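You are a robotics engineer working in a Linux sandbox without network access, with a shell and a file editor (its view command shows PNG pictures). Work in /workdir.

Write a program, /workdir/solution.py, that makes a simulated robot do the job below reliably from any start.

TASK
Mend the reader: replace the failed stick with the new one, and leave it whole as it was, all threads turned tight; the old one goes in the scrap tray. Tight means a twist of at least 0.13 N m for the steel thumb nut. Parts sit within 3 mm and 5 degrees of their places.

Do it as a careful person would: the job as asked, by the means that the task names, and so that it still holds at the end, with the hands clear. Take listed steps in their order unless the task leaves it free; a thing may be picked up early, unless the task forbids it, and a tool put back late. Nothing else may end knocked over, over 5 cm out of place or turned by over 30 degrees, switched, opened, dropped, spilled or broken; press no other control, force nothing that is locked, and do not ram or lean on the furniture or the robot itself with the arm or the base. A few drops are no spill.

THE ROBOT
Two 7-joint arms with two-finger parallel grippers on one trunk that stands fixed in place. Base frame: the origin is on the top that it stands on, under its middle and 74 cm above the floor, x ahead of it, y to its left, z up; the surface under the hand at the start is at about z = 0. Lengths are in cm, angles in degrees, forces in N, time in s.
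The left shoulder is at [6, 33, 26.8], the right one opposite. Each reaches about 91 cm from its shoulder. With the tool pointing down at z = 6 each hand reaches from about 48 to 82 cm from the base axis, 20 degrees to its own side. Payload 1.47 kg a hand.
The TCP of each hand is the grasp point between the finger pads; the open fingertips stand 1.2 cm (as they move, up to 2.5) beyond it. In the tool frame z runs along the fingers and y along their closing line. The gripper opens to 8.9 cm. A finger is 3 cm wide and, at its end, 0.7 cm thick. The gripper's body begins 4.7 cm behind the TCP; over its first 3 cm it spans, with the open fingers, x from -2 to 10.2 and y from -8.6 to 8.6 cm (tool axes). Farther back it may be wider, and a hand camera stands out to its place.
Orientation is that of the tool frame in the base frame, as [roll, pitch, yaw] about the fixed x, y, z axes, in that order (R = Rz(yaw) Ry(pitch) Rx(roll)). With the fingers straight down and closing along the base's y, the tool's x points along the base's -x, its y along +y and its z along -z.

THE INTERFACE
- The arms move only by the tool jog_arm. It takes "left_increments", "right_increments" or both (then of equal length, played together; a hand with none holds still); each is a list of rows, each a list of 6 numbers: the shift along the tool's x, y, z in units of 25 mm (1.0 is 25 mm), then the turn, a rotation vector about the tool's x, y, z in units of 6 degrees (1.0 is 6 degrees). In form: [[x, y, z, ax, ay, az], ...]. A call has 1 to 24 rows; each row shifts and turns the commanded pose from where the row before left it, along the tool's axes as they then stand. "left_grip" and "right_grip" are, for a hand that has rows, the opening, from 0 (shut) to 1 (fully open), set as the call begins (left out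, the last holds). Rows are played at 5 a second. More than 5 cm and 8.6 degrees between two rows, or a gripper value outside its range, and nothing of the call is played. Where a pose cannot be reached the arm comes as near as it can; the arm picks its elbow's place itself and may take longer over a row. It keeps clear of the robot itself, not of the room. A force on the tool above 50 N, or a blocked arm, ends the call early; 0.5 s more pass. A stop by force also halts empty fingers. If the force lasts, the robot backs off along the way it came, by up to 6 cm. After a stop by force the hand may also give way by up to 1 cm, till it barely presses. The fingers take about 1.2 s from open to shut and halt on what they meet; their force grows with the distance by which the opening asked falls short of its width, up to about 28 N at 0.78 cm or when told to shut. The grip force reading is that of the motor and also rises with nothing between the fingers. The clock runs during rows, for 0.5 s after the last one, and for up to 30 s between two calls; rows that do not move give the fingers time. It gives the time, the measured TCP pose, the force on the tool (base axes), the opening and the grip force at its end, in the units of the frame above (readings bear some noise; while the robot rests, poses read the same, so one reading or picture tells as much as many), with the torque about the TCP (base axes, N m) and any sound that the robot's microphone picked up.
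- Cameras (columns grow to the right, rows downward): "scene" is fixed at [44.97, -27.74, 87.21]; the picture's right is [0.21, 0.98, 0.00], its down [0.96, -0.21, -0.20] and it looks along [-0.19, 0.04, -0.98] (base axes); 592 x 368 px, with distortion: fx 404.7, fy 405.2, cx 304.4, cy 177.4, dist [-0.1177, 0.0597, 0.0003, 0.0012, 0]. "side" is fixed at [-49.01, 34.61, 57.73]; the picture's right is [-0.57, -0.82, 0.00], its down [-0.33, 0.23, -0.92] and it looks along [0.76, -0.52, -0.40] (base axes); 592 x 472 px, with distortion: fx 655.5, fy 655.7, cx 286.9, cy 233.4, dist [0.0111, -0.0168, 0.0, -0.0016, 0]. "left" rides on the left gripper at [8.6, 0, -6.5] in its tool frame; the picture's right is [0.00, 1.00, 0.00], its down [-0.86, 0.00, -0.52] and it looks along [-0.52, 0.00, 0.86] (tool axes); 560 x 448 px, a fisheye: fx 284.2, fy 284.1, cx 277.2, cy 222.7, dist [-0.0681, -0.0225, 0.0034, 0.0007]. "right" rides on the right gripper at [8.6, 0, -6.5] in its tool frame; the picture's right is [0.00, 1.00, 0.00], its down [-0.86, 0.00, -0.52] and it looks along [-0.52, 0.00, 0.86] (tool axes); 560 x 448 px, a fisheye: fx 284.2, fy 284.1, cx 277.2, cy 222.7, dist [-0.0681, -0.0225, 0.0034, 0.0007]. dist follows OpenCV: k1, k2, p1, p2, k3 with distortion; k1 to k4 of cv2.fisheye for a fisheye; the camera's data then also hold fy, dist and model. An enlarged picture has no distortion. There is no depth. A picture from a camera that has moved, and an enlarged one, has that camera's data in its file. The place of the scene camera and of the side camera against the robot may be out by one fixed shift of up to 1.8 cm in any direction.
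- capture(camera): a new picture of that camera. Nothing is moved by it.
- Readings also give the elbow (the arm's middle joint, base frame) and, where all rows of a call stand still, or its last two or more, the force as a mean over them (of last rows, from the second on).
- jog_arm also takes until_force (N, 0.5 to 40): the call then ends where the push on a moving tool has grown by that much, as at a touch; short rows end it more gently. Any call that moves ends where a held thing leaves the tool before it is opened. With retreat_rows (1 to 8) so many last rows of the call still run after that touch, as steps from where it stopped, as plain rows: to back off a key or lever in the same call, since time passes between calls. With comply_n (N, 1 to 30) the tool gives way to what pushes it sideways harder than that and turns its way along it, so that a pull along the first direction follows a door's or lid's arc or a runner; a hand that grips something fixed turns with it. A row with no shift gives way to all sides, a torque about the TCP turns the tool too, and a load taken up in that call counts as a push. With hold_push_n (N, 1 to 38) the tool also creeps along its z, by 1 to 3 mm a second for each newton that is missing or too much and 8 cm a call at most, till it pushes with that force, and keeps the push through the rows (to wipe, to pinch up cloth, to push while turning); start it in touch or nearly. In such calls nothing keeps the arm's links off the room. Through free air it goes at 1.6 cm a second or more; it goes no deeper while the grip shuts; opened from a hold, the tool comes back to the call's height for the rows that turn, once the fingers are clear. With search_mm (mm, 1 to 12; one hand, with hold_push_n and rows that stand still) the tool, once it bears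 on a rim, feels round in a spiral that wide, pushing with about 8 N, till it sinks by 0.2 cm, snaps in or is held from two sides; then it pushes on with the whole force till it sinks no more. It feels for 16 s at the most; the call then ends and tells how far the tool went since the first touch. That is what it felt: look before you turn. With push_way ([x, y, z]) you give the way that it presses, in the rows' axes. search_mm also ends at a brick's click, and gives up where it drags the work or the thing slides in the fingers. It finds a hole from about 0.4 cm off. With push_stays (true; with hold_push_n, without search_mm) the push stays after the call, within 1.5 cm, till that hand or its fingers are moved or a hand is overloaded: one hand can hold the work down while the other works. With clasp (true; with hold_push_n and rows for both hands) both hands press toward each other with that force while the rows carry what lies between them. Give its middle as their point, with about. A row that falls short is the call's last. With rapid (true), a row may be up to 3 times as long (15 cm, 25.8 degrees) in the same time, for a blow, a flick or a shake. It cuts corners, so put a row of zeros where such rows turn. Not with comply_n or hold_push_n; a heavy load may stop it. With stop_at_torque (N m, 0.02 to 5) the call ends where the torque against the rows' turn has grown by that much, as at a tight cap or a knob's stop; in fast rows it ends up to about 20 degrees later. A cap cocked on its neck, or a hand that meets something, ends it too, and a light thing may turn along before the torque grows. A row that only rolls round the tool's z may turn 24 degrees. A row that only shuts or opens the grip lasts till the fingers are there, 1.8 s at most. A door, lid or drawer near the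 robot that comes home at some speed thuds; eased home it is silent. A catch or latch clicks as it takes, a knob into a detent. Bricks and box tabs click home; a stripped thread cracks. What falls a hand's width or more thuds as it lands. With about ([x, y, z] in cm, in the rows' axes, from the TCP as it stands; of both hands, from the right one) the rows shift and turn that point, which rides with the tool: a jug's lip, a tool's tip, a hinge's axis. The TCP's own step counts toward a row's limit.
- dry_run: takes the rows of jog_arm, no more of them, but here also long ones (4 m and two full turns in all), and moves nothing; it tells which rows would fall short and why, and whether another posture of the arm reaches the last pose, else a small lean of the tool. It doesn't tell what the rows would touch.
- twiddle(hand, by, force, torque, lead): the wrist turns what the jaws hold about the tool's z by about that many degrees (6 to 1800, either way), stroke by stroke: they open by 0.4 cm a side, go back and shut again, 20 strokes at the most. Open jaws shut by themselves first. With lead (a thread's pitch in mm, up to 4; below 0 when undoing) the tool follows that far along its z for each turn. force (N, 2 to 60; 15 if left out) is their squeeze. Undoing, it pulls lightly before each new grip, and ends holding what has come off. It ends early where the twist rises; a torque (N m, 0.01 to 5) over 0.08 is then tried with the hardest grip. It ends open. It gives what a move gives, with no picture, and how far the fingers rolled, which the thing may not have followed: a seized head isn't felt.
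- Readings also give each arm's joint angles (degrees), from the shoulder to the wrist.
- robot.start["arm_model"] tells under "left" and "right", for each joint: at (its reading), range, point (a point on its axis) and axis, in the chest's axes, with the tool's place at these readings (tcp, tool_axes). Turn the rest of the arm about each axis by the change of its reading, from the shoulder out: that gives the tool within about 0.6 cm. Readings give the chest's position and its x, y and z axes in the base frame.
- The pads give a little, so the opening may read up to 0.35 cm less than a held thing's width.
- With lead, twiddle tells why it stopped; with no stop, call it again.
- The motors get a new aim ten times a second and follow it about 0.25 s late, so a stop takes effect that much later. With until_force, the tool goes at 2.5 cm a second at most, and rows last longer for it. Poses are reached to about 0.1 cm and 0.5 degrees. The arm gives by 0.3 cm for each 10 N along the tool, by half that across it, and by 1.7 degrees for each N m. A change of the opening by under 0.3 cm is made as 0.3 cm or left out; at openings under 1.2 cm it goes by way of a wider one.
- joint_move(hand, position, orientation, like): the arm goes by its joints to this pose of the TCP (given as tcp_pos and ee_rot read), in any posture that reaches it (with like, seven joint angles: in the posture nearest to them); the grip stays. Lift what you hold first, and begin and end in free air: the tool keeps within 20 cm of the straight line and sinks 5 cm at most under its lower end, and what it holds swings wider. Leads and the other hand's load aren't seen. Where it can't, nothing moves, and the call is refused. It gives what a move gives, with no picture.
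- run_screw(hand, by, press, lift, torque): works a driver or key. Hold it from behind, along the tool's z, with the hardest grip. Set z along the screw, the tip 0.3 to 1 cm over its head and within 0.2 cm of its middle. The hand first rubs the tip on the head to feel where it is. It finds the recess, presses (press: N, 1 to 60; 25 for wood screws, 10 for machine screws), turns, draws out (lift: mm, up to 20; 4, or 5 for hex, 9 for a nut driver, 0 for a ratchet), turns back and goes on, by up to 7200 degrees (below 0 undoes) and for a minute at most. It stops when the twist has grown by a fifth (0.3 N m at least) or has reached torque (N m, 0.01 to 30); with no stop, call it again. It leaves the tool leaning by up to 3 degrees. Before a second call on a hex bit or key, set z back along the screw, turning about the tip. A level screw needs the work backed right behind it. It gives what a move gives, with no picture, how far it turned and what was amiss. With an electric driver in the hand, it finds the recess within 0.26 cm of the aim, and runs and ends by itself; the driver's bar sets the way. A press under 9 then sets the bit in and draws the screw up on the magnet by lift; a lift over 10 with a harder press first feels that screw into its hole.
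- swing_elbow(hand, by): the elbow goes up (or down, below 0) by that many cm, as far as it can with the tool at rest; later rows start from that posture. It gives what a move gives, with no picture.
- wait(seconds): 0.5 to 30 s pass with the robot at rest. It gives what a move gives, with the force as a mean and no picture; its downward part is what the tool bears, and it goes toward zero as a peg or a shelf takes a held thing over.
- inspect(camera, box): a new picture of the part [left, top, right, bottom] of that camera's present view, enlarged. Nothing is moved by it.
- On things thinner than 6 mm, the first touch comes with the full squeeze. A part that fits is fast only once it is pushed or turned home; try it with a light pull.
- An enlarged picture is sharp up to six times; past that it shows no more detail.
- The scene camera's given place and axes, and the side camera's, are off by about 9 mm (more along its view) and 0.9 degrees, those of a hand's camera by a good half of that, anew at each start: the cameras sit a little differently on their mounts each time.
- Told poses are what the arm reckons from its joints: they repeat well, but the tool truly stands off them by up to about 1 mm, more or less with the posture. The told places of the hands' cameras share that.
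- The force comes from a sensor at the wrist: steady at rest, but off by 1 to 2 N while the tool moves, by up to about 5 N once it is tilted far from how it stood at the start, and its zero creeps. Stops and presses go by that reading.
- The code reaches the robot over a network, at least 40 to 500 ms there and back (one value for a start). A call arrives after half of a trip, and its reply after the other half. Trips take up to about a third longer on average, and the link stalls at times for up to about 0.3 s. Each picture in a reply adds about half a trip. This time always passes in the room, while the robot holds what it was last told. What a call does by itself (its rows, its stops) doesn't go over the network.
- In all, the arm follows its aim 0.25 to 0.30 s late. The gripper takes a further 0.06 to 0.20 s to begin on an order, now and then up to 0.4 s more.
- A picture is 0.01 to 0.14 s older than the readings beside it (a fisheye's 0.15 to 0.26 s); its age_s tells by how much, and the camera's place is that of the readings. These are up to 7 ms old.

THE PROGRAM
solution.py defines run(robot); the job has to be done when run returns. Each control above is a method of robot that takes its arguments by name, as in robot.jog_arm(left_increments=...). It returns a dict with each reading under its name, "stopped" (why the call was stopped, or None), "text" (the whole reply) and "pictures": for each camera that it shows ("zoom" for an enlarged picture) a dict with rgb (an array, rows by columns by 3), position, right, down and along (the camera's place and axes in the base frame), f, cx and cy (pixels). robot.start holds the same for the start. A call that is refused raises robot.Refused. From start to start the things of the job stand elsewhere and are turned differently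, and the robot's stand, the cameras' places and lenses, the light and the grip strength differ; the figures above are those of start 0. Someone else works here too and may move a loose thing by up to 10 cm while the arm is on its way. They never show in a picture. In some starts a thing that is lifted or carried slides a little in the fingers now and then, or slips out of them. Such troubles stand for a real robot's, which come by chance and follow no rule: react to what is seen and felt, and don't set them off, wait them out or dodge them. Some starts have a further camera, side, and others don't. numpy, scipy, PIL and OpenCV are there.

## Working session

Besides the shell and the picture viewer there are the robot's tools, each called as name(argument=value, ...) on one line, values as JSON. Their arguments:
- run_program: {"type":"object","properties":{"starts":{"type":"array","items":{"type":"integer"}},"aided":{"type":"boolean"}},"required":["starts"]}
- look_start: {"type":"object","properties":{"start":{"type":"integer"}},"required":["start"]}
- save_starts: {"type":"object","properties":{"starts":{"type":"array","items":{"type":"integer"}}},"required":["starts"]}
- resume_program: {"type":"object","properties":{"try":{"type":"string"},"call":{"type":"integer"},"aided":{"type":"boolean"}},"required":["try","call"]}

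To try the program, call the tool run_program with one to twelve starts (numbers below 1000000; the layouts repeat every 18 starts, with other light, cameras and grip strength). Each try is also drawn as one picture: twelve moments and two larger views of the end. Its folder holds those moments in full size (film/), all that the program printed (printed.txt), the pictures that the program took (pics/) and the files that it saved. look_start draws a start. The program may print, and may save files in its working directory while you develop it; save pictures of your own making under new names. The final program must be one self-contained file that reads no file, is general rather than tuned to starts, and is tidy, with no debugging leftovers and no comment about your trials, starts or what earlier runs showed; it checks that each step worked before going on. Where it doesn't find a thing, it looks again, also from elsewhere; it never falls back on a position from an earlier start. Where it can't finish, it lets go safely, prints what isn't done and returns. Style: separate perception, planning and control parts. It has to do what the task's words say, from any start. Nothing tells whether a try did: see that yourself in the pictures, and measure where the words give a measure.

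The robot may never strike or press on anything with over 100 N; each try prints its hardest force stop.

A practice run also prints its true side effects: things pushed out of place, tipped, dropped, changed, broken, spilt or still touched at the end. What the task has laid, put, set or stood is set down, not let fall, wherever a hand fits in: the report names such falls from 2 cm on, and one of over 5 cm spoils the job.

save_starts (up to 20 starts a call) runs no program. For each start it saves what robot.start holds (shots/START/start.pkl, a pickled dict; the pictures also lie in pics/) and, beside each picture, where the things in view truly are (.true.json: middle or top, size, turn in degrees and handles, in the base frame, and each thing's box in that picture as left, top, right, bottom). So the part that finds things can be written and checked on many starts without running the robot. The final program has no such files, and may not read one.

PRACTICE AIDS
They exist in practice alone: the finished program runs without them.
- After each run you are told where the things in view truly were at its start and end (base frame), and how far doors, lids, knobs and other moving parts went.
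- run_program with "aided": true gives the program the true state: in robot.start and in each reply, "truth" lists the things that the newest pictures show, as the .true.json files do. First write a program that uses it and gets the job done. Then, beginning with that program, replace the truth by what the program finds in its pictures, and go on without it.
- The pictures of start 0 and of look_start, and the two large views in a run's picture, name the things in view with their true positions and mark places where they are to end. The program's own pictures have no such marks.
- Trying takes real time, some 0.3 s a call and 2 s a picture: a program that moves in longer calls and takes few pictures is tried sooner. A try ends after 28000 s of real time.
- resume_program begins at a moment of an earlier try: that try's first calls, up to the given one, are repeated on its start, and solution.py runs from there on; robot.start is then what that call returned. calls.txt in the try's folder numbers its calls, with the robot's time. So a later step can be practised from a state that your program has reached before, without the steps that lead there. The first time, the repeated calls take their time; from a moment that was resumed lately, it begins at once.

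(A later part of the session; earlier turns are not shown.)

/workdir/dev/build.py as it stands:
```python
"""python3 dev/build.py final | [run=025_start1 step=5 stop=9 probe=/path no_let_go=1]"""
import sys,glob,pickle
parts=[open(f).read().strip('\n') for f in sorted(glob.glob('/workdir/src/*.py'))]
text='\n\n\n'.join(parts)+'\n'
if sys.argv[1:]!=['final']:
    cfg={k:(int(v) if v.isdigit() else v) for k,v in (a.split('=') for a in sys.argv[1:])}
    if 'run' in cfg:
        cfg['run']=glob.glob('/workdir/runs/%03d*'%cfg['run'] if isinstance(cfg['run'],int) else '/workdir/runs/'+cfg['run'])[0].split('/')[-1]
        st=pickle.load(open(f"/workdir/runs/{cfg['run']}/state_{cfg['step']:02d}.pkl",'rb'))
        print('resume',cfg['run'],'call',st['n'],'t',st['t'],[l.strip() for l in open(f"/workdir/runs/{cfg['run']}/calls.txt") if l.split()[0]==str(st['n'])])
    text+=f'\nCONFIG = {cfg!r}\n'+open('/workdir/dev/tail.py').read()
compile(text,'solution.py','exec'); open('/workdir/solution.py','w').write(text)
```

```bash
cd /workdir && cp solution.py /tmp/solution_final.py && python3 dev/build.py final && cmp solution.py /tmp/solution_final.py && echo "final == tested"; ls runs/065_start237 | head; sed -n '1,3p' runs/065_start237/calls.txt | cut -c1-250; for s in 237 238 239 240 241 242 244 245 246 247; do echo "== $s: torque stops $(grep -ci 'torque' runs/065_start$s/calls.txt)"; done; grep -iE "force" runs/065_start237/calls.txt | grep -iE "5[0-9](\.[0-9])? ?N" | cut -c1-300 | head -3; tail -12 runs/065_start237/calls.txt | cut -c1-220
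```

```text
final == tested
calls.txt
film
film.png
pics
printed.txt
solution.py
1 2.6 s jog_arm
2 7.8 s joint_move
3 9.9 s jog_arm
== 237: torque stops 0
== 238: torque stops 0
== 239: torque stops 0
== 240: torque stops 0
== 241: torque stops 0
== 242: torque stops 0
== 244: torque stops 0
== 245: torque stops 0
== 246: torque stops 0
== 247: torque stops 0
825 1519.4 s jog_arm
826 1522.2 s jog_arm
827 1523.3 s jog_arm
828 1524.4 s jog_arm
829 1525.8 s jog_arm
830 1526.0 s inspect
831 1526.3 s inspect
832 1529.1 s jog_arm
833 1529.2 s inspect
834 1533.5 s jog_arm
835 1538.7 s joint_move
836 1540.8 s jog_arm
```

View /workdir/runs/065_start244/film.png

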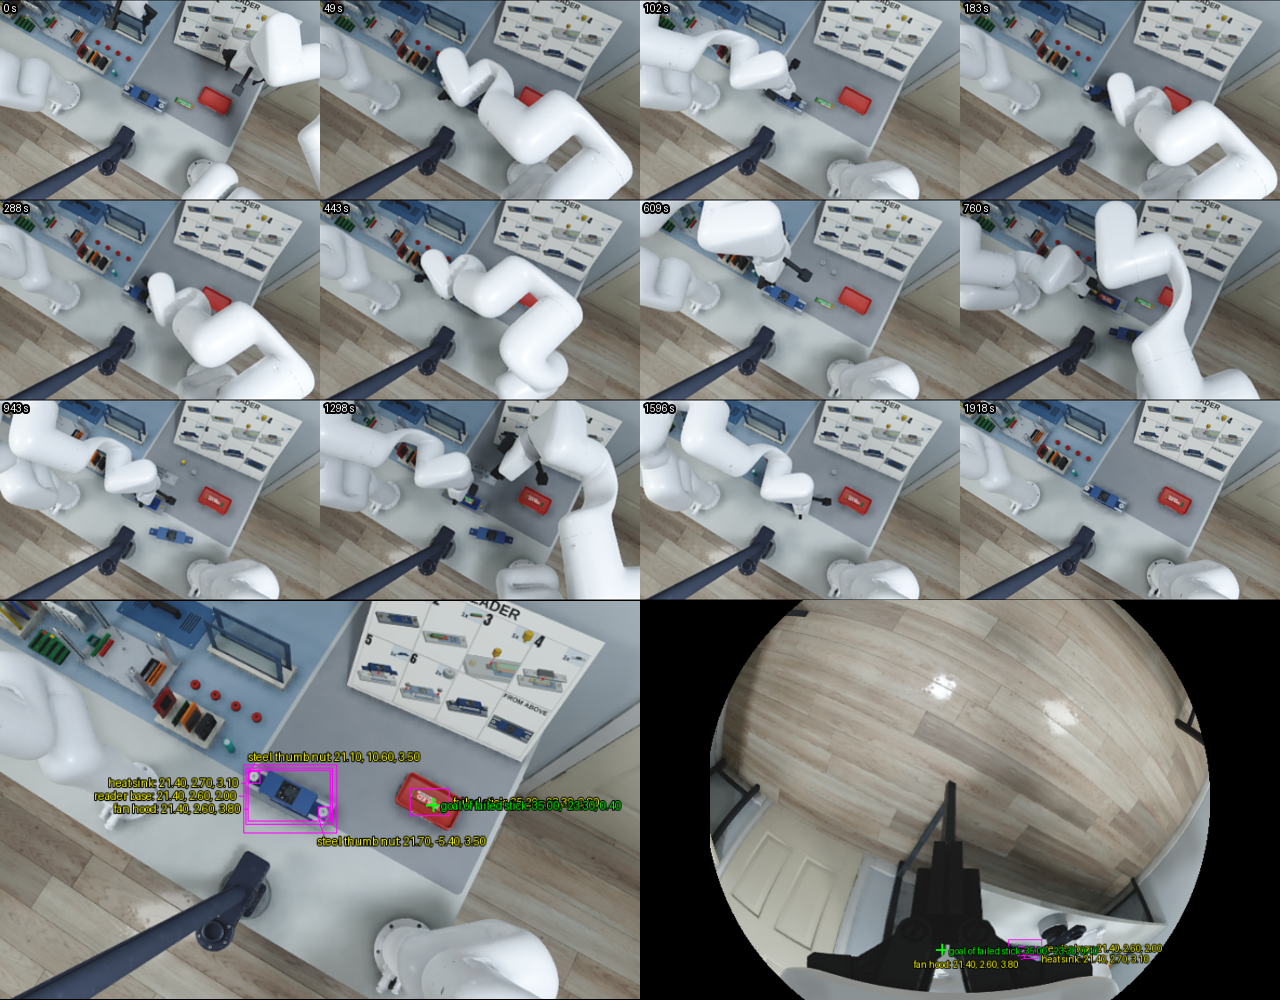

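View /workdir/runs/065_start237/film.png

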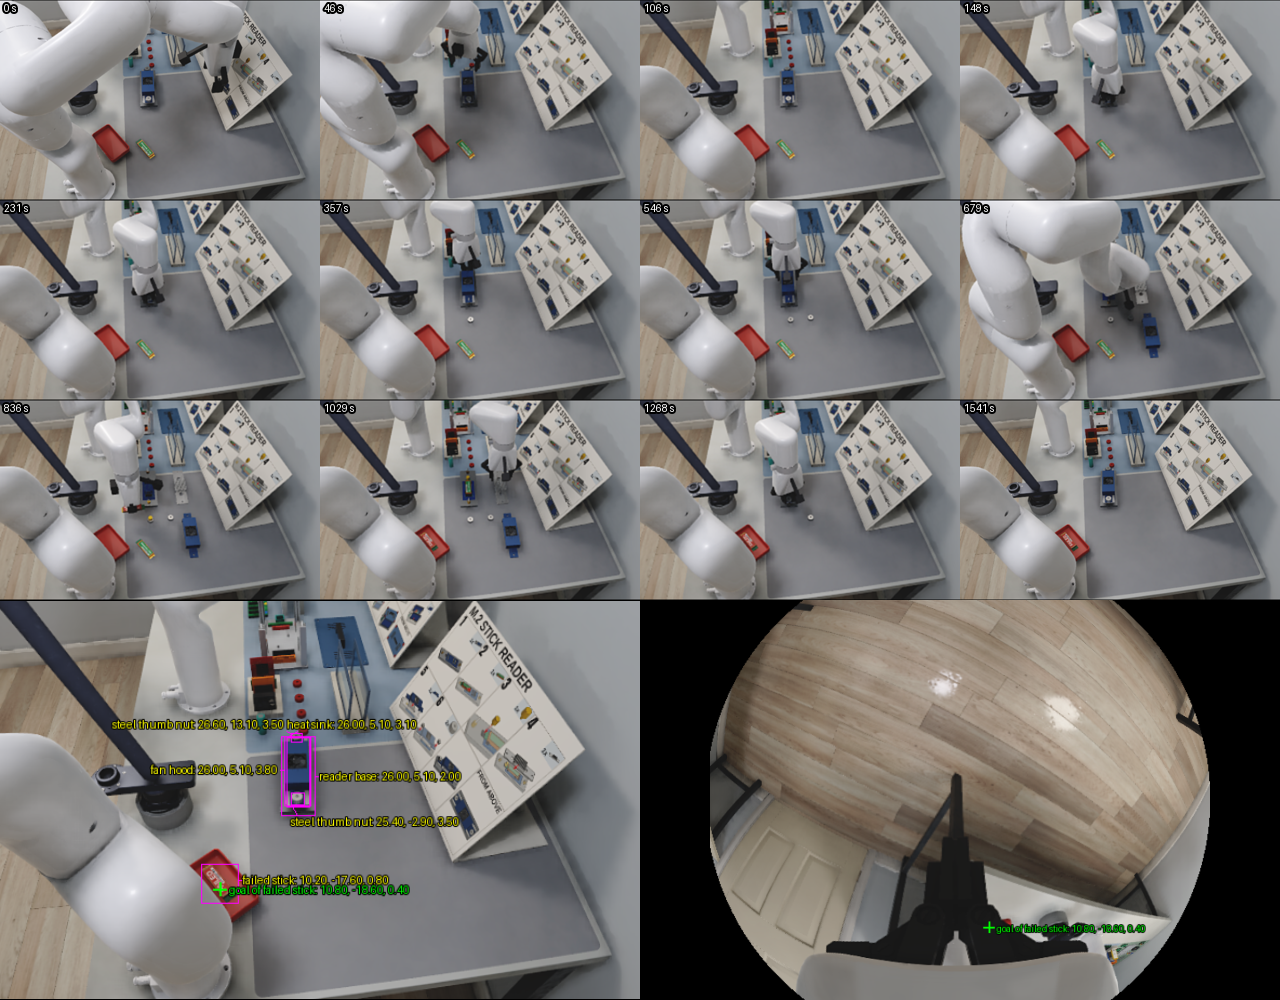

